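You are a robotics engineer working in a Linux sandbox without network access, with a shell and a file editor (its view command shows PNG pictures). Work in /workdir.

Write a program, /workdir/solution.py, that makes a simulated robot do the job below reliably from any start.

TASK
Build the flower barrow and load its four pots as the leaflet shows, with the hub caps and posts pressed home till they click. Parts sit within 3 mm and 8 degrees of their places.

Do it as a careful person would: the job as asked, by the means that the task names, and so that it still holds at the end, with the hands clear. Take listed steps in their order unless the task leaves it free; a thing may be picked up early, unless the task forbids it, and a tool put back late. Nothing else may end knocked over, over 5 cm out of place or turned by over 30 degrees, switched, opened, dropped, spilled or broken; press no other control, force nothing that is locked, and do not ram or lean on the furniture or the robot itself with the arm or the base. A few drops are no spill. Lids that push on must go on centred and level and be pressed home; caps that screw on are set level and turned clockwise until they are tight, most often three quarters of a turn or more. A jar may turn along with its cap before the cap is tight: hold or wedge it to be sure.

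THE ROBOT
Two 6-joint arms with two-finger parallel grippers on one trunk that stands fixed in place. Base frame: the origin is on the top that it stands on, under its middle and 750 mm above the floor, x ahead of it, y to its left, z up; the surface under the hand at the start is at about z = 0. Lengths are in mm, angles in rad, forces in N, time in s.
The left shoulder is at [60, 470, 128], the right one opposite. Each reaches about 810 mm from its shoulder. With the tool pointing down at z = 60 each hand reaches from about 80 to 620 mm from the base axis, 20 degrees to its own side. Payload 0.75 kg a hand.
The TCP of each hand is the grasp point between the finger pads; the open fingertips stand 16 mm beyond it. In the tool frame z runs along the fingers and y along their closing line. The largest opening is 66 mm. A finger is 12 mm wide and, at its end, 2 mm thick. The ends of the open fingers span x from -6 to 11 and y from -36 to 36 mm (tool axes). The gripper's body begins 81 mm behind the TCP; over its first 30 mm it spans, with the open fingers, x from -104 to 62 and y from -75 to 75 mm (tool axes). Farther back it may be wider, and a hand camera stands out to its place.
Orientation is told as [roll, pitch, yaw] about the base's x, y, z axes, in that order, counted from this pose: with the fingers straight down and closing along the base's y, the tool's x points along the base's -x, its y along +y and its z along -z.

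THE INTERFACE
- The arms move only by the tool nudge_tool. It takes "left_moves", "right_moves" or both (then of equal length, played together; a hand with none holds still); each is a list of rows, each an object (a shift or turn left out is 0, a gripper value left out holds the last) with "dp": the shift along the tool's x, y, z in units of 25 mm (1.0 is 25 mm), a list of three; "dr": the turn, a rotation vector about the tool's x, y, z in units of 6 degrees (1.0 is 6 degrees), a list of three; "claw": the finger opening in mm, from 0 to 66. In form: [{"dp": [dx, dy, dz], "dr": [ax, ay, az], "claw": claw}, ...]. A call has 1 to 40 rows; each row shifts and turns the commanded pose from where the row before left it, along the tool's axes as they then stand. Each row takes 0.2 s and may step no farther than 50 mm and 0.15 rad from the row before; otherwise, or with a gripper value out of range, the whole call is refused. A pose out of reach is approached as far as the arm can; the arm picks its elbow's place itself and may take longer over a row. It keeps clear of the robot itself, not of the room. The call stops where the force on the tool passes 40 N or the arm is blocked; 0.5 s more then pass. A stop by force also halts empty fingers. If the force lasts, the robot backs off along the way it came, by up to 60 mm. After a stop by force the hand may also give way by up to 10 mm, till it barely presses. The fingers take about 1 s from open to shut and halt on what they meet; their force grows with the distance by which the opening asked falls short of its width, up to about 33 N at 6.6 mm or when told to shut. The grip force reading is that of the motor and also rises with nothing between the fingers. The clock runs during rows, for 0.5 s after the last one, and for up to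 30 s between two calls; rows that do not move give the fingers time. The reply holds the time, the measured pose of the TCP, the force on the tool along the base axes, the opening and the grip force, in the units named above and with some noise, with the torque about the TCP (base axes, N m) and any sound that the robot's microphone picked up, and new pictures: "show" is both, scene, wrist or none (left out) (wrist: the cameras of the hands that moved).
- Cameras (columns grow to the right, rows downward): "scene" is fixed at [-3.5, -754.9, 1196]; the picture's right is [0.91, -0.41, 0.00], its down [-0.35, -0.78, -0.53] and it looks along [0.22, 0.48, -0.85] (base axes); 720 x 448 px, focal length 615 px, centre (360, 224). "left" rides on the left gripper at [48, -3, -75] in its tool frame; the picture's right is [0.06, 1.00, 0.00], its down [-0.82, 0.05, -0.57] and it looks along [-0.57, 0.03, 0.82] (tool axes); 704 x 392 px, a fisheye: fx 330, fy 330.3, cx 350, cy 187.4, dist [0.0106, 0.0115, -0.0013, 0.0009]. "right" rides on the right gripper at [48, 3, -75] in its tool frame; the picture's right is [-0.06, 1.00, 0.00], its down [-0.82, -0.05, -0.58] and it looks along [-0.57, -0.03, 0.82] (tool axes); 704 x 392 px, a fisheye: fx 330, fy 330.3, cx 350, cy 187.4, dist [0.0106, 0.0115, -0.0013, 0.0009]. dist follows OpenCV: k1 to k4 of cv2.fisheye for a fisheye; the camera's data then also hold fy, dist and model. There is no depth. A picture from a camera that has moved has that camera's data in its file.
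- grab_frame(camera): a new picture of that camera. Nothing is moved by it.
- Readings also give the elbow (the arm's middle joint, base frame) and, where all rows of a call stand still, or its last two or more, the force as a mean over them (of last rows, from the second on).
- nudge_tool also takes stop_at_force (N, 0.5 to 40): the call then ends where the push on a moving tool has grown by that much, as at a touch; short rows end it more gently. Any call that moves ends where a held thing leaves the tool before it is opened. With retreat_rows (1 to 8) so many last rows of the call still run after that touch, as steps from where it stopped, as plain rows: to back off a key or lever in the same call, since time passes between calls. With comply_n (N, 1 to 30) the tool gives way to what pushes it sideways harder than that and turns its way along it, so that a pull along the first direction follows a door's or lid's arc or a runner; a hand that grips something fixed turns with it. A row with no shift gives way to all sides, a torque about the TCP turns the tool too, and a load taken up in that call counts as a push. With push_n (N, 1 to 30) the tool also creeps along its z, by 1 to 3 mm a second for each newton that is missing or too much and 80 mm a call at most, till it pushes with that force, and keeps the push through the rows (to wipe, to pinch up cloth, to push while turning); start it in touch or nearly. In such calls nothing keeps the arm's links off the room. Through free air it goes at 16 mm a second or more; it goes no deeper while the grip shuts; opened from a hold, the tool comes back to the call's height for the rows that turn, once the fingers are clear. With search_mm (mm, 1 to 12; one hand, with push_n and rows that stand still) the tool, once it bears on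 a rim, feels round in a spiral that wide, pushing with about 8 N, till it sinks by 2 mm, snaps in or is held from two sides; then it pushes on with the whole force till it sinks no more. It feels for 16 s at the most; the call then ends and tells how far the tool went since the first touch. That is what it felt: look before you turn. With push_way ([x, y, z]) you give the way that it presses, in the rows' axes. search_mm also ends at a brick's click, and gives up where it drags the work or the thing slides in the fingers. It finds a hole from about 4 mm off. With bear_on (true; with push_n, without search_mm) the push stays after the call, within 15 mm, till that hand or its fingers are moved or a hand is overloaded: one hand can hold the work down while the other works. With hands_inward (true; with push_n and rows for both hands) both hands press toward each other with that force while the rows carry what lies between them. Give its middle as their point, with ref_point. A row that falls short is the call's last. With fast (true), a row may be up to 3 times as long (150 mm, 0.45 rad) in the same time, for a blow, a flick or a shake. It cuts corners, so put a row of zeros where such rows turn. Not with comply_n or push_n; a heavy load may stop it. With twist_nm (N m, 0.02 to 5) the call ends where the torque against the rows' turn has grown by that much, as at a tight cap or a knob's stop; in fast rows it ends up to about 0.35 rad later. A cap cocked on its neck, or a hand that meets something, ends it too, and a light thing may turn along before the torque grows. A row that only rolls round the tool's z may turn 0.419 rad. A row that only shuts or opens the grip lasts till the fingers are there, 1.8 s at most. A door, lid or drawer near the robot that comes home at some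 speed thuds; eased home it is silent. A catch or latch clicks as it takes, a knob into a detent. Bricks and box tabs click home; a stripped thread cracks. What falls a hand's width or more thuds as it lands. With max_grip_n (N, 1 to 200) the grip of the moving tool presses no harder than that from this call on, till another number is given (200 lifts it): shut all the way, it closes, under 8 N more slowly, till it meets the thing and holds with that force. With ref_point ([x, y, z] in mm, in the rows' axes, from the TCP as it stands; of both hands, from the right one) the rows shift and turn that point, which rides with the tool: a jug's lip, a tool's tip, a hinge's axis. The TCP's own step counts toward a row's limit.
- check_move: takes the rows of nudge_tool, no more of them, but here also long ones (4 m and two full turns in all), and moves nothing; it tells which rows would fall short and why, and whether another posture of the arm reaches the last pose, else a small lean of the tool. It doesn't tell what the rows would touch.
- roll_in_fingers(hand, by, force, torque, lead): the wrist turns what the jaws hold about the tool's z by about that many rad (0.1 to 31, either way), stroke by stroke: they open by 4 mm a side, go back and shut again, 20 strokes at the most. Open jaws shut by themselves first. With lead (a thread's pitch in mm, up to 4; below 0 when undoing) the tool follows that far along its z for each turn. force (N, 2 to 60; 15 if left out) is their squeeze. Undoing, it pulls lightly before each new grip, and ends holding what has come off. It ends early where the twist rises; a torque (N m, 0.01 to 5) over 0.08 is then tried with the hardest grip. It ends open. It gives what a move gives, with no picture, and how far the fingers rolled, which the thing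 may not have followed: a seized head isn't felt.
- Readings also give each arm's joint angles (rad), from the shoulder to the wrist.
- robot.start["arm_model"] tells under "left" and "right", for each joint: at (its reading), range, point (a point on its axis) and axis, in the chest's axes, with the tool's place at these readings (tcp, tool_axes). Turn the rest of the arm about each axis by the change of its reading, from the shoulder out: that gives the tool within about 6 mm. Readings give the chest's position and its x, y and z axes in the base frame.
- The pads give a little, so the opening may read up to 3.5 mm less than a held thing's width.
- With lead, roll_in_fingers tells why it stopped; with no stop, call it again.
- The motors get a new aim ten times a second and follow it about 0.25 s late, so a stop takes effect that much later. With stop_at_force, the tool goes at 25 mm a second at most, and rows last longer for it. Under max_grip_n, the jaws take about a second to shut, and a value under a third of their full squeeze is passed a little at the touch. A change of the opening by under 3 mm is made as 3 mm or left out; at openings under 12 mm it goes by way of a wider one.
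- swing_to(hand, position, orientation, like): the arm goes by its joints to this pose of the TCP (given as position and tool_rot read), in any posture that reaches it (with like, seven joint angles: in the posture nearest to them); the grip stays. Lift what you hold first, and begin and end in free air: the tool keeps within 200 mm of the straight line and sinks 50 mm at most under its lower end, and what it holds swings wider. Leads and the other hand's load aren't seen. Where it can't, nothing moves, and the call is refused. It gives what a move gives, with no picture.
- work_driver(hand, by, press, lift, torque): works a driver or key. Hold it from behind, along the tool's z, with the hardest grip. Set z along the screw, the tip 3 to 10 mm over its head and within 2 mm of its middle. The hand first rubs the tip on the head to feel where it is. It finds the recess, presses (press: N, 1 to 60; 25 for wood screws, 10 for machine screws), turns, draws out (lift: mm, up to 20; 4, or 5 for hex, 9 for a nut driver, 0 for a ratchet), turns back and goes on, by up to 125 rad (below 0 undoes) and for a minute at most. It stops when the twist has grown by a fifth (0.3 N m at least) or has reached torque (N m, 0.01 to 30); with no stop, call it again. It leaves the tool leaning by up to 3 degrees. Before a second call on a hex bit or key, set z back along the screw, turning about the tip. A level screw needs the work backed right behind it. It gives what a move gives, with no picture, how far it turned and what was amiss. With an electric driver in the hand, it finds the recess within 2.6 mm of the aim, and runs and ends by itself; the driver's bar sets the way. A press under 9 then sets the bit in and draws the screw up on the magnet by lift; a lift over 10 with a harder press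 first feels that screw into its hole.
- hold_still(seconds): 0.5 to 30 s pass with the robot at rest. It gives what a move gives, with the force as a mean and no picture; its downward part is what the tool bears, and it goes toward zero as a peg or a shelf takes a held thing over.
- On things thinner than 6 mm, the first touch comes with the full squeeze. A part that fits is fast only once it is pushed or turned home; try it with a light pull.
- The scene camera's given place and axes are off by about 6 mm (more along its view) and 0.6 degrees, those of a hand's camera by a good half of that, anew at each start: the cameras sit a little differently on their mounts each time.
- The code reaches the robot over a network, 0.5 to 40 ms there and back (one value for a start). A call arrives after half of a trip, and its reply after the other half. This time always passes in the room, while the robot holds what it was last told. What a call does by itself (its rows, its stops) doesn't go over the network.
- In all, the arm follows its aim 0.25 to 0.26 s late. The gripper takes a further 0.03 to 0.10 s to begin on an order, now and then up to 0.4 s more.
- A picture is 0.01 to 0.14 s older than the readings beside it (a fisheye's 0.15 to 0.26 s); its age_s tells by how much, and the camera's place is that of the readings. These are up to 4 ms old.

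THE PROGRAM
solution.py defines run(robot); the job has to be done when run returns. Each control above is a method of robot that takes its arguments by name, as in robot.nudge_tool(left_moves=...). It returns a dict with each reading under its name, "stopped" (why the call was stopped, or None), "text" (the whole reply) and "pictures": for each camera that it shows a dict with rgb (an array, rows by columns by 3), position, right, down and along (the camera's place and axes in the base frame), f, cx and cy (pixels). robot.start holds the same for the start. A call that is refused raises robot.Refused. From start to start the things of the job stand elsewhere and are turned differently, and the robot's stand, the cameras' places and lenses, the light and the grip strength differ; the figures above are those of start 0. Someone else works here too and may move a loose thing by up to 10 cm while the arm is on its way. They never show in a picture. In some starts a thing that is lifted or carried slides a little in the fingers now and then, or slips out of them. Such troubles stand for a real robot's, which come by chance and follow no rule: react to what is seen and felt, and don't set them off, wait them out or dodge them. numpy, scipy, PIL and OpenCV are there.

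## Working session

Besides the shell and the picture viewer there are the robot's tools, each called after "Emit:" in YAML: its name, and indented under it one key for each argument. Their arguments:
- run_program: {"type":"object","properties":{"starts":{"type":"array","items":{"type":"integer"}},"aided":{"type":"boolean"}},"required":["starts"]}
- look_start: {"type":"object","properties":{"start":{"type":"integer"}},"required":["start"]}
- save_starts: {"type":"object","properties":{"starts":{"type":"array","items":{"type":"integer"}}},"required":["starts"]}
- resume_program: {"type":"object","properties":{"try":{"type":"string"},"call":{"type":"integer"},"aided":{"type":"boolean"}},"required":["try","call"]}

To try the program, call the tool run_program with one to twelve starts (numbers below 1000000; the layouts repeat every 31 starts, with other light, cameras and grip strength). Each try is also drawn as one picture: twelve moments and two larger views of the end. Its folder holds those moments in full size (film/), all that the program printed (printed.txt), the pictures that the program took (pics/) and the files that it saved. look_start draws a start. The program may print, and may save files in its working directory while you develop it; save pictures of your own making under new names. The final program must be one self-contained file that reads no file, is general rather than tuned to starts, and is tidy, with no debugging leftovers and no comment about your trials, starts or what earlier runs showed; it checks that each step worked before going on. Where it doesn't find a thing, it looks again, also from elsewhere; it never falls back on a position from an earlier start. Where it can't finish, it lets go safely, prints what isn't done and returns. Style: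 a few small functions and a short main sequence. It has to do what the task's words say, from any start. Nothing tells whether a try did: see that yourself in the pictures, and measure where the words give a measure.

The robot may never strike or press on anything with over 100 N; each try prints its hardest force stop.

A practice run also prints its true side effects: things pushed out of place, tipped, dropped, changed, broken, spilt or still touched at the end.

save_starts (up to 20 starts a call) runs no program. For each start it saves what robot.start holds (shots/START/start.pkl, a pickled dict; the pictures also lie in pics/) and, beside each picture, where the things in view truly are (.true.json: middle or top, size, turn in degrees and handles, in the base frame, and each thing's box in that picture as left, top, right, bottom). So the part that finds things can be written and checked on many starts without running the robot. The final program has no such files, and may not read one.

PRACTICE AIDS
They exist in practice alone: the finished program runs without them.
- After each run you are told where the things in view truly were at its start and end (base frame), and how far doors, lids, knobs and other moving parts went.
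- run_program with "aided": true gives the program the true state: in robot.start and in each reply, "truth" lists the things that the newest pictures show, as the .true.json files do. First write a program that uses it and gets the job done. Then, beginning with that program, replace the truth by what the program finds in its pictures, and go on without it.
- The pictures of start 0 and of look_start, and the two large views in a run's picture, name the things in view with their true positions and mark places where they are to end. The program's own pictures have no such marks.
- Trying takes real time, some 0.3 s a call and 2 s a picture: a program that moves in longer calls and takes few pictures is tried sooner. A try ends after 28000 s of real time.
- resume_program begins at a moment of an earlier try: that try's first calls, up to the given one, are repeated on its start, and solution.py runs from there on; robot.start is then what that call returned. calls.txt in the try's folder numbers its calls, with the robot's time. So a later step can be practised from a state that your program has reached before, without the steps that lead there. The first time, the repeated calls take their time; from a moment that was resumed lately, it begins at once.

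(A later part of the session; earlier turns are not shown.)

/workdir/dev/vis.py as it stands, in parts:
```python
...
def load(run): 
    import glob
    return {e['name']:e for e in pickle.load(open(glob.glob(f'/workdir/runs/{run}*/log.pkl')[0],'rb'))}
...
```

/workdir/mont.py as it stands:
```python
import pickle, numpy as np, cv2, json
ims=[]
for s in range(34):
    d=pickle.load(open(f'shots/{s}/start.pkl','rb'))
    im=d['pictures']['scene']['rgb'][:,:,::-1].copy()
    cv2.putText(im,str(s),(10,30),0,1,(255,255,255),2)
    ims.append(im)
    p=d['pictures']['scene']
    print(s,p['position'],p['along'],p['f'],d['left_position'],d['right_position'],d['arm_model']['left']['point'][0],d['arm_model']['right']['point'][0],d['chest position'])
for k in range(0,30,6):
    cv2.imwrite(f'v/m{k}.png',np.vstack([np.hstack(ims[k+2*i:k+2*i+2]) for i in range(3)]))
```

View /workdir/start0/pics/000_scene.png

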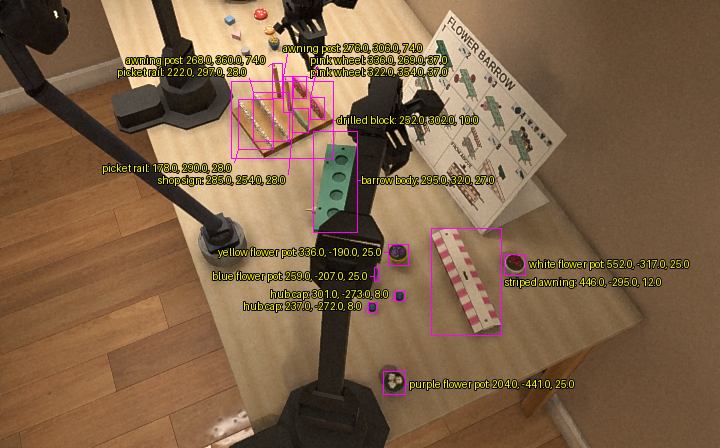

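```bash
cd /workdir; cat tab.py; python tab.py | cut -c1-260; cat dev/t2.py | head -40; cat lg.py; ls runs; ls runs/005_start14; python - <<'E'
import json
print(json.dumps(json.load(open('shots/0/pics/000_scene.true.json')))[:3000])
E
```

```text
import json
for s in range(34):
    T={}
    seen=set()
    for c in ['scene','left','right']:
        for t in json.load(open(f'shots/{s}/pics/000_{c}.true.json'))['things']:
            k=(t['name'],tuple(t['centre']))
            if k in seen: continue
            seen.add(k)
            T.setdefault(t['name'],[]).append(t)
    def f(n): return ' '.join('(%d,%d,%d°)'%(t['centre'][0],t['centre'][1],t['yaw']) for t in T.get(n,[]))
    def g(n): return ' '.join('(%d,%d)'%(t['centre'][0],t['centre'][1]) for t in T.get(n,[]))
    print(s,'body',f('barrow body'),'blk',f('drilled block'),'awn',f('striped awning'),'caps',g('hub cap'),'pots',*[g(c+' flower pot') for c in ['white','blue','yellow','purple']], [n for n in T if n not in ['barrow body','drilled block','striped awning','hub cap','pink wheel','picket rail','shop sign','awning post'] and 'flower pot' not in n], [n for n in T if 'flower pot' in n and n.split()[0] not in ['white','blue','yellow','purple']])
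0 body (295,32,60°) blk (252,302,-81°) awn (446,-295,-97°) caps (301,-273) (237,-272) pots (552,-317) (259,-207) (336,-190) (204,-441) [] []
1 body (353,11,132°) blk (323,262,-78°) awn (418,-325,-15°) caps (178,164) (178,-162) pots (416,-464) (201,-404) (235,-318) (254,-247) [] []
2 body (334,-77,-73°) blk (230,229,-116°) awn (395,-370,-90°) caps (280,-388) (110,-362) pots (237,-509) (126,-108) (210,-19) (182,-305) [] []
3 body (229,86,171°) blk (277,322,-90°) awn (437,-228,102°) caps (259,-266) (272,-61) pots (139,-323) (172,-32) (230,-185) (152,-215) [] []
4 body (343,-136,-12°) blk (252,217,-94°) awn (349,-511,-170°) caps (174,-260) (315,-291) pots (95,-90) (435,-411) (446,-334) (112,-310) [] []
5 body (229,-165,0°) blk (337,86,-95°) awn (327,-416,-79°) caps (213,-64) (225,-449) pots (220,-248) (281,-85) (82,-291) (370,-70) [] []
6 body (345,-51,-90°) blk (386,232,-93°) awn (335,-295,1°) caps (277,-5) (208,-123) pots (262,-452) (442,-197) (450,-401) (130,-319) [] []
7 body (267,-83,-97°) blk  awn (500,-339,-94°) caps (360,-464) (252,-255) pots (161,-171) (184,-318) (303,-378) (219,-474) ['flower barrow leaflet'] []
8 body (292,15,-7°) blk (308,234,-94°) awn (390,-398,147°) caps (199,-413) (310,-71) pots (286,-218) (119,-122) (221,-304) (19,-233) [] []
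9 body (250,-26,2°) blk (320,170,-55°) awn (397,-255,-77°) caps (326,-415) (227,-525) pots (365,-516) (188,-122) (111,-191) (203,-312) [] []
10 body (267,16,-15°) blk (272,244,-125°) awn (481,-284,-84°) caps (296,-169) (311,-102) pots (236,-330) (204,-254) (100,-276) (376,-322) [] []
11 body (324,-11,93°) blk (300,332,-127°) awn (442,-370,-102°) caps (416,14) (305,-196) pots (317,-359) (121,166) (204,-324) (146,-70) [] []
12 body (182,114,6°) blk  awn (414,-408,-30°) caps (155,-147) (99,-174) pots (97,-21) (330,-24) (200,-318) (300,-118) ['flower barrow leaflet'] []
13 body (230,37,-105°) blk (301,322,-97°) awn (506,-337,24°) caps (185,-330) (198,-413) pots (52,-228) (412,-90) (96,-148) (334,-298) [] []
14 body (295,-1,-90°) blk (327,307,-109°) awn (398,-277,-97°) caps (252,-178) (194,-186) pots (383,-104) (51,-299) (165,-66) (242,-372) [] []
15 body (357,-79,-174°) blk (218,156,-107°) awn (545,-273,174°) caps (177,-117) (313,-162) pots (276,-286) (111,-60) (246,-187) (376,-442) [] []
16 body (291,66,-157°) blk (308,335,-84°) awn (516,-310,159°) caps (169,-190) (182,-120) pots (-11,-164) (373,-192) (143,-248) (258,-139) [] []
17 body (331,-43,80°) blk  awn (424,-400,-2°) caps (424,-147) (103,-199) pots (63,-84) (410,-263) (281,-235) (177,-41) ['flower barrow leaflet'] []
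18 body (405,-33,91°) blk (234,255,-110°) awn (436,-339,-88°) caps (149,-225) (196,-160) pots (537,-325) (143,16) (212,-441) (257,-185) [] []
19 body (293,2,169°) blk (274,214,-94°) awn (198,-110,179°) caps (389,-280) (307,-507) pots (90,-291) (331,-314) (473,-201) (198,-365) [] []
20 body (260,88,159°) blk (243,314,-64°) awn (395,-168,-90°) caps (484,-199) (236,-448) pots (174,-81) (-8,-349) (224,-311) (317,-125) [] []
21 body (248,4,32°) blk (249,270,-94°) awn (503,-363,176°) caps (189,-384) (40,-152) pots (423,-168) (238,-230) (316,-337) (318,-194) [] []
22 body (338,73,-5°) blk (253,280,-56°) awn (391,-375,-116°) caps (281,-419) (216,-105) pots (412,-43) (289,-23) (399,-135) (169,-44) [] []
23 body (174,124,177°) blk (249,297,-76°) awn (418,-394,-114°) caps (160,-246) (97,-325) pots (263,-326) (218,-19) (202,-93) (356,16) [] []
24 body (124,-59,95°) blk (216,224,-121°) awn (348,-286,-92°) caps (441,-362) (221,-176) pots (16,-133) (333,-83) (179,-294) (183,-380) [] []
25 body (263,62,1°) blk (298,229,-101°) awn (551,-319,83°) caps (390,-137) (347,-300) pots (454,-344) (291,-147) (254,-388) (109,-283) [] []
26 body (310,-79,13°) blk (322,201,-99°) awn (456,-375,175°) caps (369,-233) (127,-236) pots (272,-267) (140,74) (77,-62) (233,-364) [] []
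27 body (276,9,81°) blk  awn (340,-371,-100°) caps (152,-247) (146,-37) pots (71,-113) (186,-192) (340,-193) (404,35) ['flower barrow leaflet'] []
28 body (270,45,-18°) blk (355,270,-114°) awn (447,-204,-89°) caps (534,-315) (349,-406) pots (425,-386) (363,-311) (73,-143) (250,-141) [] []
29 body (271,56,-14°) blk (315,281,-71°) awn (438,-425,100°) caps (375,-128) (326,-66) pots (266,-273) (405,-249) (292,-348) (149,-325) [] []
30 body (248,19,-28°) blk (307,284,-93°) awn (395,-293,-88°) caps (312,-149) (221,-302) pots (253,-237) (37,-325) (221,-121) (319,-216) [] []
31 body (295,32,60°) blk (252,302,-81°) awn (446,-295,-97°) caps (301,-273) (237,-272) pots (552,-317) (259,-207) (336,-190) (204,-441) [] []
32 body (353,11,132°) blk (323,262,-78°) awn (418,-325,-15°) caps (178,164) (178,-162) pots (416,-464) (201,-404) (235,-318) (254,-247) [] []
33 body (334,-77,-73°) blk (230,229,-116°) awn (395,-370,-90°) caps (280,-388) (110,-362) pots (237,-509) (126,-108) (210,-19) (182,-305) [] []
from vis import *
L=load('005')
D0=dict(L=120,W=40,H=54,th=12,px=108,rx=65,ry=32,rr=15.2,p1=25,p2=75,hr=3,hp=3.6,ax=-55,az=30,bw=7,by=40,cy=52,cr=8,ay=72,ar=3,lx=100,ly=28,lr=5,hy=28,hz=48,hl=162,hrr=4,rz=.5,hh=.8,z0=0)
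def body(L,W,H,th,px,rx,ry,rr,p1,p2,hr,hp,ax,az,bw,by,cy,cr,ay,ar,lx,ly,lr,hy,hz,hl,hrr,rz,hh,z0):
    s=Shape(3)
    s.box((-L,-W,H-th),(L,W,H),GREEN)
    s.box((ax-bw,-by,z0),(ax+bw,by,H-th),GREEN)
    for k in (1,-1):
        s.ring((k*px,0,H-.2),(0,0,1),hp)
        for j in (1,-1): s.ring((k*rx,j*ry,H-.2),(0,0,1),hr)
        for p in (p1,p2): s.ring((k*p,0,H-.2),(0,0,1),rr)
        s.tube((ax,k*by,az),(ax,k*cy,az),cr,rings=(0,1)); s.tube((ax,k*cy,az),(ax,k*ay,az),ar,rings=(0,1))
        s.tube((lx,k*ly,z0),(lx,k*ly,H-th),lr,colour=GREEN,rings=(1,0))
        s.tube((L,k*hy,hz),(hl,k*hy,hz),hrr,rings=(0,1))
    return s
if __name__=='__main__':
  M0=T(Rz(rad(-90)),(295,20,0))
  views=[];poses=[]
  sh=body(**D0)
  for n in ['body%d'%i for i in (0,1,2,3,4,6,7,8,9)]:
    v=eview(L[n],L);M=inv(v.pose)@twist(np.array([6,-14,-8,-.01,-.035,.05]))@M0
    M,q,k=fit(v,sh,M,(30,20,14,10,6,4,3));print(n,q,k,(untwist(v.pose@M@inv(M0))*[1,1,1,57,57,57]).round(1))
    views.append(v);poses.append(M)
  d,poses=fit_dims(body,D0,[k for k in D0 if k not in('W','H','rz','hh')],views,poses,(8,6,5,4,3,3,2,2,2))
  sheet([draw(v,[(body(**d),M)],2)[y:y+480] for v,M,y in [(views[i],poses[i],y) for i,y in ((2,304),(5,250),(6,280),(7,304))]],1)
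  pickle.dump((d,poses),open('body.pkl','wb'))
import sys,cv2,numpy as np,pickle,re
# lg.py run regex cols scale rot
L=pickle.load(open(f'{sys.argv[1]}/log.pkl','rb'))
cols,sc,rot=int(sys.argv[3]),float(sys.argv[4]),int(sys.argv[5])
ims=[]
for e in L:
    if not re.fullmatch(sys.argv[2],e['name']): continue
    im=e['pic']['rgb'][:,:,::-1]
    if rot: im=im[::-1,::-1]
    im=cv2.resize(im.copy(),None,fx=sc,fy=sc,interpolation=cv2.INTER_CUBIC if sc>1 else cv2.INTER_AREA)
    cv2.putText(im,e['name'],(5,im.shape[0]-8),0,0.5,(0,255,255),1)
    ims.append(im)
while len(ims)%cols: ims.append(ims[0]*0)
cv2.imwrite('v/a.png',np.vstack([np.hstack(ims[i:i+cols]) for i in range(0,len(ims),cols)]))
003_start2
004_start12
005_start14
006_start14
007_start14
007_start21
007_start3
calls.txt
film
film.png
log.pkl
pics
printed.txt
solution.py
{"time_s": 0.0, "things": [{"name": "barrow body", "centre": [295.0, 32.0, 27.0], "size": [282.0, 80.0, 54.0], "yaw": 60.0, "tilt": 0, "foot_top_z": [0.0, 54.0], "box": [313, 131, 357, 232]}, {"name": "pink wheel", "centre": [322.0, 354.0, 37.0], "size": [58.0, 58.0, 8.0], "yaw": -81.0, "tilt": 90, "foot_top_z": [5.0, 69.0], "box": [293, 76, 306, 98]}, {"name": "picket rail", "centre": [178.0, 290.0, 28.0], "size": [170.0, 6.0, 32.0], "yaw": -81.0, "tilt": 0, "foot_top_z": [12.0, 45.0], "box": [238, 99, 273, 149]}, {"name": "pink wheel", "centre": [336.0, 269.0, 37.0], "size": [58.0, 58.0, 8.0], "yaw": -81.0, "tilt": 90, "foot_top_z": [5.0, 69.0], "box": [310, 97, 324, 119]}, {"name": "picket rail", "centre": [222.0, 297.0, 28.0], "size": [170.0, 6.0, 32.0], "yaw": -81.0, "tilt": 0, "foot_top_z": [12.0, 45.0], "box": [253, 92, 289, 141]}, {"name": "white flower pot", "centre": [552.0, -317.0, 25.0], "size": [43.0, 43.0, 50.0], "yaw": -94.0, "tilt":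 0, "foot_top_z": [0.0, 50.0], "box": [504, 254, 525, 275]}, {"name": "blue flower pot", "centre": [259.0, -207.0, 25.0], "size": [43.0, 43.0, 50.0], "yaw": -89.0, "tilt": 0, "foot_top_z": [0.0, 50.0], "box": [374, 267, 379, 281]}, {"name": "yellow flower pot", "centre": [336.0, -190.0, 25.0], "size": [43.0, 43.0, 50.0], "yaw": 88.0, "tilt": 0, "foot_top_z": [0.0, 50.0], "box": [388, 244, 408, 265]}, {"name": "purple flower pot", "centre": [204.0, -441.0, 25.0], "size": [43.0, 43.0, 50.0], "yaw": -74.0, "tilt": 0, "foot_top_z": [0.0, 50.0], "box": [383, 371, 405, 394]}, {"name": "striped awning", "centre": [446.0, -295.0, 12.0], "size": [244.0, 59.0, 23.0], "yaw": -97.0, "tilt": 0, "foot_top_z": [0.0, 23.0], "box": [431, 228, 501, 335]}, {"name": "shop sign", "centre": [285.0, 254.0, 28.0], "size": [70.0, 4.0, 33.0], "yaw": -81.0, "tilt": 0, "foot_top_z": [11.0, 44.0], "box": [292, 108, 308, 132]}, {"name": "hub cap", "centre": [301.0, -273.0, 8.0], "size": [18.0, 18.0, 16.0], "yaw": -86.0, "tilt": 0, "foot_top_z": [0.0, 16.0], "box": [395, 291, 404, 301]}, {"name": "awning post", "centre": [268.0, 360.0, 74.0], "size": [12.0, 12.0, 124.0], "yaw": -81.0, "tilt": 0, "foot_top_z": [12.0, 136.0], "box": [272, 63, 282, 98]}, {"name": "hub cap", "centre": [237.0, -272.0, 8.0], "size": [18.0, 18.0, 16.0], "yaw": 31.0, "tilt": 0, "foot_top_z": [0.0, 16.0], "box": [368, 302, 376, 312]}, {"name": "awning post", "centre": [276.0, 306.0, 74.0], "size": [12.0, 12.0, 124.0], "yaw": -81.0, "tilt": 0, "foot_top_z": [12.0, 136.0], "box": [283, 76, 292, 112]}, {"name": "drilled block", "centre": [252.0, 302.0, 10.0], "size": [170.0, 200.0, 20.0], "yaw": -81.0, "tilt": 0, "foot_top_z": [0.0, 20.0], "box": [231, 81, 333, 158]}]}
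```

```bash
cd /workdir; python - <<'E'
import pickle,glob
for f in sorted(glob.glob('runs/*/log.pkl')):
    L=pickle.load(open(f,'rb'))
    print(f,[e['name'] for e in L])
E
ls runs/003_start2/pics runs/004_start12/pics | head -60; cat runs/005_start14/solution.py; tail -30 runs/005_start14/printed.txt | cut -c1-300
```

```text
runs/005_start14/log.pkl ['body0', 'body1', 'body2', 'body3', 'body4', 'body6', 'body7', 'body8', 'body9', 'awn0', 'awn1', 'awn2', 'awn3', 'awn4', 'awn5', 'cap0', 'cap1', 'pot0', 'pot1', 'leaf', 'blk0', 'blk1', 'blk2', 'blk3', 'blk4', 'blk5', 'blk6', 'blk7', 'blk8']
runs/006_start14/log.pkl ['fing_left_66', 'fing_left_50', 'fing_left_35', 'fing_left_20', 'fing_left_8', 'fing_left_0', 'fing_right_66', 'fing_right_50', 'fing_right_35', 'fing_right_20', 'fing_right_8', 'fing_right_0', 'small_0_1_0', 'small_0_1_1', 'small_0_1_2', 'small_0_1_3', 'small_0_-1_0', 'small_0_-1_1', 'small_0_-1_2', 'small_0_-1_3', 'small_1_1_0', 'small_1_1_1', 'small_1_1_2', 'small_1_1_3', 'small_1_-1_0', 'small_1_-1_1', 'small_1_-1_2', 'small_1_-1_3', 'small_2_1_0', 'small_2_1_1', 'small_2_1_2', 'small_2_1_3', 'small_2_-1_0', 'small_2_-1_1', 'small_2_-1_2', 'small_2_-1_3']
runs/007_start21/log.pkl ['left_bar_0', 'left_bar_1', 'left_bar_2', 'left_bar_3', 'left_bar_4', 'left_bar_5', 'left_bar_6', 'left_bar_7', 'left_bar_8', 'left_bar_9', 'left_bar_10', 'left_bar_11', 'left_bar_12', 'left_bar_13', 'left_bar_14', 'left_bar_15', 'left_dri_16', 'left_dri_17', 'left_dri_18', 'left_dri_19', 'left_dri_20', 'left_dri_21', 'left_dri_22', 'left_dri_23', 'left_dri_24', 'left_dri_25', 'right_bar_0', 'right_bar_1', 'right_bar_2', 'right_bar_3', 'right_bar_4', 'right_bar_5', 'right_bar_6', 'right_bar_7', 'right_bar_8', 'right_bar_9', 'right_bar_10', 'right_bar_11', 'right_bar_12', 'right_bar_13',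 'right_bar_14', 'right_bar_15', 'right_str_16', 'right_str_17', 'right_str_18', 'right_str_19', 'right_str_20', 'right_str_21', 'right_str_22', 'right_str_23', 'right_str_24', 'right_str_25']
runs/003_start2/pics:
000_left.json
000_left.png
000_right.json
000_right.png
000_scene.json
000_scene.png

runs/004_start12/pics:
000_left.json
000_left.png
000_right.json
000_right.png
000_scene.json
000_scene.png
006_left.json
006_left.png
006_scene.json
006_scene.png
009_left.json
009_left.png
013_left.json
013_left.png
016_left.json
016_left.png
020_left.json
020_left.png
023_left.json
023_left.png
027_left.json
027_left.png
030_left.json
030_left.png
034_left.json
034_left.png
037_left.json
037_left.png
041_left.json
041_left.png
042_left.json
042_left.png
042_scene.json
042_scene.png
044_left.json
044_left.png
import sys; sys.path.insert(0,'/workdir/dev')
from base import *
def view(A,tgt,yaw,tilt,dist,name,px=(0,0)):
    R=toolR(yaw,tilt)
    a=rad(20)
    p=np.array(tgt)-R@(np.array([48,0,-75.])+dist*np.array([-np.sin(a),0,np.cos(a)]))
    if not reach(A.h,p,R): print('unreach',name,yaw,tilt);return
    if np.linalg.norm(p-A.p)>60:
        A.go([A.p[0],A.p[1],max(A.p[2],170)])
        v=logR(A.R.T@R)
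        if np.linalg.norm(v)>1.5: A.go(A.p,toolR(0 if A.h=='x' else (-45 if A.h=='left' else 45),0))
        A.go([p[0],p[1],max(p[2],170)],R)
    A.go(p,R); A.go(p,R); A.snap(name)
def run(robot):
    L=Arm(robot,'left');Rr=Arm(robot,'right')
    for A in (L,Rr): print(fk(A.h,A.q).round(3),A.p,A.R.round(3),ik(A.h,A.p,A.R),A.q)
    L.go([250,350,280],toolR(0))
    b=things(robot,'barrow body')[0];c=np.array(b['centre']);B=Rz(rad(b['yaw']))
    print(b)
    for i,(x,y,z,yaw,tilt,d) in enumerate([(0,0,54,0,0,260),(0,0,54,90,0,260),(0,0,54,0,-15,200),(70,0,54,0,-15,140),(0,0,54,0,-15,140),(-70,0,54,0,-15,140),(-70,-50,35,0,30,140),(90,-40,35,0,30,140),(0,-40,35,0,30,200),(120,0,40,90,35,150)]):
        view(Rr,np.r_[c[:2],0]+B@[x,y,z],yaw,tilt,d,'body%d'%i)
    t=things(robot,'striped')[0];c=np.array(t['centre'])
    for i,(dx,yaw,tilt,d) in enumerate([(0,0,-15,220),(0,0,-15,130),(-100,0,-15,120),(100,0,-15,120),(100,90,40,140),(0,0,35,170)]):
        view(Rr,c+Rz(rad(t['yaw']))@[dx,0,0],yaw,tilt,d,'awn%d'%i)
    c=things(robot,'hub cap')[0]['centre']
    for i,(yaw,tilt,d) in enumerate([(0,-15,125),(90,30,125)]): view(Rr,c,yaw,tilt,d,'cap%d'%i)
    c=things(robot,'purple')[0]['centre']
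    for i,(yaw,tilt,d) in enumerate([(0,-10,140),(0,40,140)]): view(Rr,c,yaw,tilt,d,'pot%d'%i)
    # leaflet
    Rr.go([Rr.p[0],Rr.p[1],250]);Rr.go([300,-150,260],toolR(0,0))
    Rr.snap('leaf')
    Rr.go([250,-350,260],toolR(0,0))
    t=things(robot,'drilled')[0];c=np.array(t['centre']);B=Rz(rad(t['yaw']))
    for i,(x,y,z,yaw,tilt,d) in enumerate([(0,0,20,-19,-15,270),(0,0,20,-109,-15,270),(0,-70,30,-19,30,150),(40,-70,30,-19,-10,130),(50,20,30,-19,20,130),(-30,25,130,-19,20,130),(50,80,37,-109,20,150),(50,80,40,-19,0,140),(40,20,30,161,20,170)]):
        view(L,np.r_[c[:2],0]+B@[x,y,z],yaw,tilt,d,'blk%d'%i)
    dump()
 [ 3.00000e-03  1.00000e+00  9.00000e-03  1.47551e+02]
 [ 7.00000e-03  9.00000e-03 -1.00000e+00  2.45548e+02]
 [ 0.00000e+00  0.00000e+00  0.00000e+00  1.00000e+00]] [322.  147.9 245.8] [[-1.     0.002 -0.007]
 [ 0.002  1.     0.011]
 [ 0.007  0.011 -1.   ]] [ 8.88666437e-01  2.05668673e-01  1.24362719e+00 -1.54134662e-03
  1.70524519e+00  8.86431217e-01] [0.888 0.206 1.244 0.    1.703 0.885]
[[-1.00000e+00 -4.00000e-03 -6.00000e-03  3.29749e+02]
 [-4.00000e-03  1.00000e+00 -8.00000e-03 -1.30771e+02]
 [ 7.00000e-03 -8.00000e-03 -1.00000e+00  2.45949e+02]
 [ 0.00000e+00  0.00000e+00  0.00000e+00  1.00000e+00]] [ 328.8 -131.1  246.6] [[-1.    -0.004 -0.007]
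 [-0.004  1.    -0.009]
 [ 0.007 -0.009 -1.   ]] [ 9.00314471e-01  2.71813263e-01  1.14601495e+00 -1.55506125e-04
  1.73516510e+00  8.96258400e-01] [0.899 0.274 1.145 0.    1.733 0.895]
{'name': 'barrow body', 'centre': [295.0, -1.0, 27.0], 'size': [282.0, 80.0, 54.0], 'yaw': -90.0, 'tilt': 0, 'foot_top_z': [0.0, 54.0]}
right cmd [295.  -41.9 223.3] err [  0.9   3.7 -15.6] [-1.32  0.8  -0.11] None [3.5, 6.2, 2.7] 10.4
right cmd [309.8 -71.  170. ] err [  0.8   2.1 -16.2] [-1.43  1.39  0.17] None [3.4, 5.0, 1.0] 20.7
right cmd [309.8  -1.  170. ] err [ 0.7 -3.7 23.5] [ 1.84 -1.19 -0.07] None [-1.5, -2.3, -0.4] 25.3
unreach body5 0 -15
right cmd [307.9  -1.7 170. ] err [-1.1 -2.6 18.5] [ 1.71 -1.49 -0.05] None [-2.3, -4.0, -1.5] 29.2
right cmd [216.7  69.1 170. ] err [  0.5  -1.7 -25.1] [-2.28  0.02 -0.  ] None [0.3, -0.7, -2.1] 35.3
right cmd [228.  -92.2 170. ] err [  0.2  -1.1 -20.1] [-2.38  0.25 -0.06] None [0.4, 0.5, -2.0] 41.3
right cmd [180.9  -1.  170. ] err [ 1.5 -0.9 17.9] [ 1.64 -0.03  0.37] None [-0.3, -4.5, -1.9] 42.8
right cmd [180.6  -0.9 170. ] err [ -0.3  -2.9 -24.1] [-2.67 -0.15  0.16] None [0.1, 0.3, -3.1] 46.2
right cmd [180.3  -3.8 145.9] err [-1.3  0.8 21.4] [ 2.27 -0.33 -0.06] None [-1.0, -5.1, -1.3] 48.4
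right cmd [ 293.7 -161.6  170. ] err [ -2.7  -1.6 -18.7] [-1.47  1.67 -0.07] None [0.7, 0.2, -2.6] 54.7
right cmd [ 414.1 -278.2  170. ] err [ -2.6  -0.7 -18.6] [-0.92  2.18  0.27] None [-0.4, 0.0, -1.4] 67.4
right cmd [ 426.7 -177.7  170. ] err [ 0.9 -2.  17.8] [ 0.67 -1.99 -0.17] None [-3.9, -2.8, -2.2] 68.9
right cmd [ 426.  -175.6  170. ] err [  1.9  -2.8 -31.4] [-2.19  3.22 -0.33] None [0.1, 0.6, -1.6] 73.6
right cmd [ 402.3 -376.3   46.7] err [ 1.8 -1.5 16. ] [ 0.78 -2.11 -0.02] None [-0.4, -0.5, 1.7] 77.6
left cmd [318.1 258.4 170. ] err [ -5.4   1.6 -15. ] [1.57 1.39 0.36] None [0.1, -0.3, -2.2] 153.9
```

```bash
cd /workdir; python mont.py 2>/dev/null; python - <<'E'
import cv2,glob,numpy as np
fs=sorted(glob.glob('runs/004_start12/pics/*left.png'))
ims=[cv2.resize(cv2.imread(f)[::-1,::-1],None,fx=.6,fy=.6) for f in fs]
for f,i in zip(fs,ims): cv2.putText(i,f[-12:],(5,20),0,.6,(0,255,255),1)
while len(ims)%4: ims.append(ims[0]*0)
cv2.imwrite('v/a.png',np.vstack([np.hstack(ims[i:i+4]) for i in range(0,len(ims),4)]))
E
```

```text
0 [  -3.5 -754.9 1196. ] [ 0.2163  0.4789 -0.8508] 615.4 [299.9, 188.9, 293.6] [342.0, -92.5, 246.1] [60.0, 470.0, -48.0] [60.0, -470.0, -48.0] [0.1, -0.0, 128.1]
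1 [-77.9 352.5 939.5] [ 0.3187 -0.4469 -0.8359] 572.8 [334.1, 118.3, 246.6] [310.7, -170.1, 247.8] [60.0, 470.0, -48.0] [60.0, -470.0, -48.0] [-0.1, 0.0, 128.2]
2 [-321.2  421.3  791.3] [ 0.5446 -0.4946 -0.6773] 560.5 [337.7, 107.3, 246.4] [351.5, -226.9, 247.6] [60.0, 470.0, -48.0] [60.0, -470.0, -48.0] [0.2, 0.0, 128.0]
3 [ -95.2 -136.1 1020.4] [ 0.35    0.1475 -0.9251] 553.0 [281.9, 215.2, 305.9] [288.4, -34.4, 245.9] [60.0, 470.0, -48.0] [60.0, -470.0, -48.0] [0.1, -0.1, 127.8]
4 [-425.8  879.2 1322.3] [ 0.4223 -0.5767 -0.6993] 615.4 [351.4, 47.9, 245.2] [412.0, -406.3, 247.7] [60.0, 470.0, -48.0] [60.0, -470.0, -48.0] [-0.1, 0.1, 127.9]
5 [-114.   223.5  884. ] [ 0.3917 -0.4252 -0.8159] 615.4 [289.7, 17.2, 245.1] [297.9, -329.7, 335.4] [60.0, 470.0, -48.0] [60.0, -470.0, -48.0] [-0.1, 0.0, 128.0]
6 [ 95.  739.  449.9] [ 0.3451 -0.8291 -0.44  ] 615.4 [335.6, 113.8, 246.0] [334.1, -117.8, 244.9] [60.0, 470.0, -48.0] [60.0, -470.0, -48.0] [0.1, -0.0, 128.0]
7 [-204.6  529.6  660.8] [ 0.4946 -0.6314 -0.5972] 529.6 [349.2, 64.4, 245.7] [283.3, -212.9, 314.6] [60.0, 470.0, -48.0] [60.0, -470.0, -48.0] [0.1, -0.1, 128.0]
8 [-148.4  343.7  915.8] [ 0.3663 -0.4118 -0.8344] 615.4 [314.1, 165.1, 291.7] [272.8, -97.7, 291.0] [60.0, 470.0, -48.0] [60.0, -470.0, -48.0] [0.1, 0.0, 128.0]
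9 [-292.3  489.   644.8] [ 0.6014 -0.5938 -0.5345] 615.4 [327.6, 136.0, 247.1] [316.3, -160.0, 247.0] [60.0, 470.0, -48.0] [60.0, -470.0, -48.0] [-0.1, -0.1, 127.9]
10 [ 80.8 850.1 401.5] [ 0.2101 -0.9196 -0.3321] 615.4 [336.7, 111.2, 246.6] [309.3, -172.6, 276.4] [60.0, 470.0, -48.0] [60.0, -470.0, -48.0] [-0.0, -0.0, 128.0]
11 [-251.2 -689.7  784.6] [ 0.4636  0.624  -0.629 ] 615.4 [353.0, 224.6, 247.9] [341.4, -94.7, 246.1] [60.0, 470.0, -48.0] [60.0, -470.0, -48.0] [-0.0, -0.1, 128.0]
12 [-180.7 -473.5  916.6] [ 0.4583  0.3847 -0.8012] 615.4 [285.0, 210.7, 295.3] [349.8, -58.5, 245.0] [60.0, 470.0, -48.0] [60.0, -470.0, -48.0] [0.0, -0.0, 128.0]
13 [-156.9  680.4 1160.5] [ 0.3341 -0.5178 -0.7876] 602.1 [316.8, 159.3, 248.0] [345.9, -76.6, 245.6] [60.0, 470.0, -48.0] [60.0, -470.0, -48.0] [0.1, 0.1, 128.1]
14 [-161.1 1198.4  602.9] [ 0.2521 -0.8932 -0.3723] 615.4 [322.0, 147.9, 245.8] [328.8, -131.1, 246.6] [60.0, 470.0, -48.0] [60.0, -470.0, -48.0] [0.3, 0.0, 127.9]
15 [-126.   404.2  838.1] [ 0.3993 -0.5124 -0.7603] 498.4 [283.9, 61.1, 284.5] [347.6, -232.6, 247.8] [60.0, 470.0, -48.0] [60.0, -470.0, -48.0] [-0.0, 0.0, 127.9]
16 [-207.4 -530.7 1212.9] [ 0.3723  0.3463 -0.8611] 615.4 [335.8, 249.8, 248.5] [334.6, -115.9, 246.6] [60.0, 470.0, -48.0] [60.0, -470.0, -48.0] [-0.1, 0.2, 128.1]
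17 [-478.3 -793.6  838.8] [ 0.6136  0.5739 -0.5423] 615.4 [335.6, 114.6, 247.1] [329.9, -129.6, 246.8] [60.0, 470.0, -48.0] [60.0, -470.0, -48.0] [-0.1, -0.1, 127.8]
18 [-129.7 -872.9 1103.4] [ 0.2691  0.588  -0.7628] 615.4 [336.1, 113.7, 246.3] [269.2, -107.7, 290.4] [60.0, 470.0, -48.0] [60.0, -470.0, -48.0] [-0.1, -0.0, 128.0]
19 [  13.2 -267.  1056.5] [ 0.2671  0.1784 -0.947 ] 547.3 [326.1, 139.0, 247.0] [337.3, -108.5, 246.7] [60.0, 470.0, -48.0] [60.0, -470.0, -48.0] [0.1, 0.2, 128.0]
20 [-380.2  407.6  913.5] [ 0.4892 -0.5006 -0.7142] 565.6 [282.7, 214.1, 295.3] [396.9, -469.9, 291.3] [60.0, 470.0, -48.0] [60.0, -470.0, -48.0] [0.0, -0.1, 128.0]
21 [-407.5 -706.9 1552.8] [ 0.4125  0.3765 -0.8295] 615.4 [322.4, 147.3, 247.7] [319.9, -152.0, 247.3] [60.0, 470.0, -48.0] [60.0, -470.0, -48.0] [-0.2, -0.0, 128.1]
22 [-443.2 -673.4 1045.6] [ 0.5498  0.4735 -0.6881] 615.4 [348.0, 232.9, 247.6] [340.5, -97.7, 246.2] [60.0, 470.0, -48.0] [60.0, -470.0, -48.0] [0.1, 0.0, 128.0]
23 [ -35.6  -49.8 1108. ] [ 2.495e-01  3.000e-04 -9.684e-01] 615.4 [335.7, 250.2, 247.8] [289.2, -22.2, 246.1] [60.0, 470.0, -48.0] [60.0, -470.0, -48.0] [0.2, 0.1, 128.1]
24 [-308.3  608.6  634.6] [ 0.4926 -0.6767 -0.5472] 602.9 [270.4, 105.6, 294.5] [303.4, -183.0, 248.2] [60.0, 470.0, -48.0] [60.0, -470.0, -48.0] [0.0, 0.0, 128.1]
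25 [-228.9 -608.4 1219.8] [ 0.3905  0.3957 -0.8312] 615.4 [322.0, 148.4, 246.9] [333.6, -118.5, 247.1] [60.0, 470.0, -48.0] [60.0, -470.0, -48.0] [0.2, 0.0, 128.1]
26 [ -555.2 -1131.3  1208.5] [ 0.4678  0.6174 -0.6325] 615.4 [336.4, 111.3, 246.5] [308.2, -174.8, 246.8] [60.0, 470.0, -48.0] [60.0, -470.0, -48.0] [-0.1, 0.1, 128.0]
27 [-229.7 -589.   862.3] [ 0.4919  0.4694 -0.7333] 615.4 [325.7, 139.9, 247.3] [336.2, -111.5, 247.0] [60.0, 470.0, -48.0] [60.0, -470.0, -48.0] [-0.0, 0.1, 128.0]
28 [ -70.8 -771.  1122.6] [ 0.2722  0.5627 -0.7806] 615.4 [320.6, 151.2, 271.6] [333.1, -120.4, 246.2] [60.0, 470.0, -48.0] [60.0, -470.0, -48.0] [0.1, -0.1, 127.9]
29 [-149.9 -796.5 1223.4] [ 0.3089  0.4898 -0.8153] 615.4 [322.2, 148.1, 289.2] [272.9, -98.9, 288.2] [60.0, 470.0, -48.0] [60.0, -470.0, -48.0] [0.0, -0.1, 127.9]
30 [-436.1 -938.4 1502.6] [ 0.3739  0.4808 -0.7931] 615.4 [312.0, 167.6, 246.9] [319.2, -153.5, 247.8] [60.0, 470.0, -48.0] [60.0, -470.0, -48.0] [-0.0, -0.1, 128.0]
31 [-328.9 -952.1 1441.7] [ 0.3534  0.505  -0.7875] 615.4 [313.3, 165.5, 247.6] [329.3, -130.9, 246.8] [60.0, 470.0, -48.0] [60.0, -470.0, -48.0] [0.0, -0.1, 128.0]
32 [-270.  -558.9  771.6] [ 0.5777  0.4485 -0.682 ] 530.7 [325.7, 139.6, 247.2] [347.0, -233.3, 248.1] [60.0, 470.0, -48.0] [60.0, -470.0, -48.0] [-0.0, -0.0, 127.8]
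33 [-366.4  502.4  661.8] [ 0.5914 -0.5811 -0.5591] 591.0 [331.5, 125.8, 245.7] [301.7, -186.2, 290.2] [60.0, 470.0, -48.0] [60.0, -470.0, -48.0] [-0.1, 0.0, 127.8]
```

View /workdir/v/a.png

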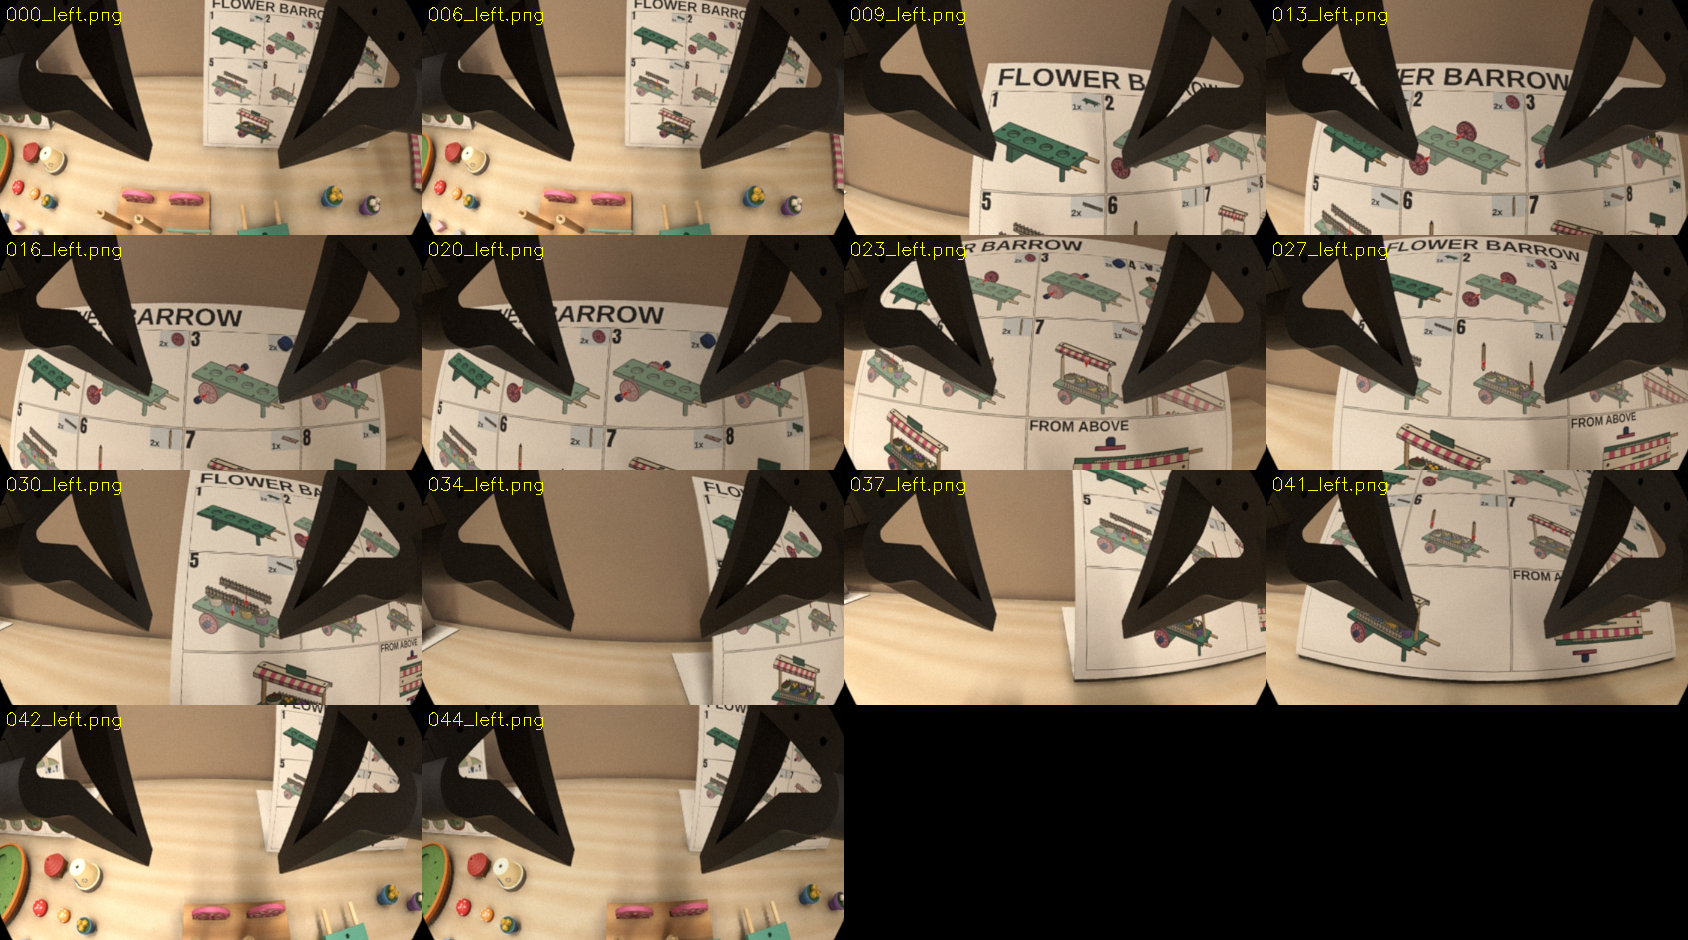

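```bash
cd /workdir; python - <<'E'
import cv2,glob,numpy as np,pickle
a=cv2.imread('runs/004_start12/pics/030_left.png')[::-1,::-1]
a=cv2.resize(a[130:300,300:520],None,fx=4,fy=4,interpolation=cv2.INTER_CUBIC)
L={e['name']:e for e in pickle.load(open('runs/005_start14/log.pkl','rb'))}
b=L['leaf']['pic']['rgb'][::-1,::-1,::-1]
b=cv2.resize(b[0:226,150:500].copy(),None,fx=3,fy=3,interpolation=cv2.INTER_CUBIC)
h=max(a.shape[0],b.shape[0])
cv2.imwrite('v/a.png',np.hstack([cv2.copyMakeBorder(i,0,h-i.shape[0],0,0,0) for i in (a,b)]))
E
grep -h -o '"name": "flower barrow leaflet"[^}]*' shots/*/pics/*.true.json | head -20
```

```text
"name": "flower barrow leaflet", "centre": [551.0, 22.0, 133.0], "size": [420.0, 193.0, 265.0], "yaw": -90.0, "tilt": 0, "foot_top_z": [0.0, 265.0], "box": [50, 136, 366, 400]
"name": "flower barrow leaflet", "centre": [551.0, 22.0, 133.0], "size": [420.0, 193.0, 265.0], "yaw": -90.0, "tilt": 0, "foot_top_z": [0.0, 265.0], "box": [193, 135, 614, 445]
"name": "flower barrow leaflet", "centre": [551.0, 22.0, 133.0], "size": [420.0, 193.0, 265.0], "yaw": -90.0, "tilt": 0, "foot_top_z": [0.0, 265.0], "box": [293, 0, 531, 220]
"name": "flower barrow leaflet", "centre": [560.0, 95.0, 133.0], "size": [420.0, 193.0, 265.0], "yaw": -92.0, "tilt": 0, "foot_top_z": [0.0, 265.0], "box": [110, 152, 558, 425]
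"name": "flower barrow leaflet", "centre": [560.0, 95.0, 133.0], "size": [420.0, 193.0, 265.0], "yaw": -92.0, "tilt": 0, "foot_top_z": [0.0, 265.0], "box": [367, 154, 659, 456]
"name": "flower barrow leaflet", "centre": [560.0, 95.0, 133.0], "size": [420.0, 193.0, 265.0], "yaw": -92.0, "tilt": 0, "foot_top_z": [0.0, 265.0], "box": [304, 94, 473, 261]
"name": "flower barrow leaflet", "centre": [571.0, -14.0, 133.0], "size": [420.0, 193.0, 265.0], "yaw": -90.0, "tilt": 0, "foot_top_z": [0.0, 265.0], "box": [62, 165, 392, 463]
"name": "flower barrow leaflet", "centre": [571.0, -14.0, 133.0], "size": [420.0, 193.0, 265.0], "yaw": -90.0, "tilt": 0, "foot_top_z": [0.0, 265.0], "box": [221, 162, 639, 454]
"name": "flower barrow leaflet", "centre": [571.0, -14.0, 133.0], "size": [420.0, 193.0, 265.0], "yaw": -90.0, "tilt": 0, "foot_top_z": [0.0, 265.0], "box": [324, 4, 556, 216]
"name": "flower barrow leaflet", "centre": [492.0, 41.0, 133.0], "size": [420.0, 193.0, 265.0], "yaw": -87.0, "tilt": 0, "foot_top_z": [0.0, 265.0], "box": [83, 97, 560, 415]
"name": "flower barrow leaflet", "centre": [492.0, 41.0, 133.0], "size": [420.0, 193.0, 265.0], "yaw": -87.0, "tilt": 0, "foot_top_z": [0.0, 265.0], "box": [372, 118, 642, 387]
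"name": "flower barrow leaflet", "centre": [492.0, 41.0, 133.0], "size": [420.0, 193.0, 265.0], "yaw": -87.0, "tilt": 0, "foot_top_z": [0.0, 265.0], "box": [73, 77, 332, 319]
```

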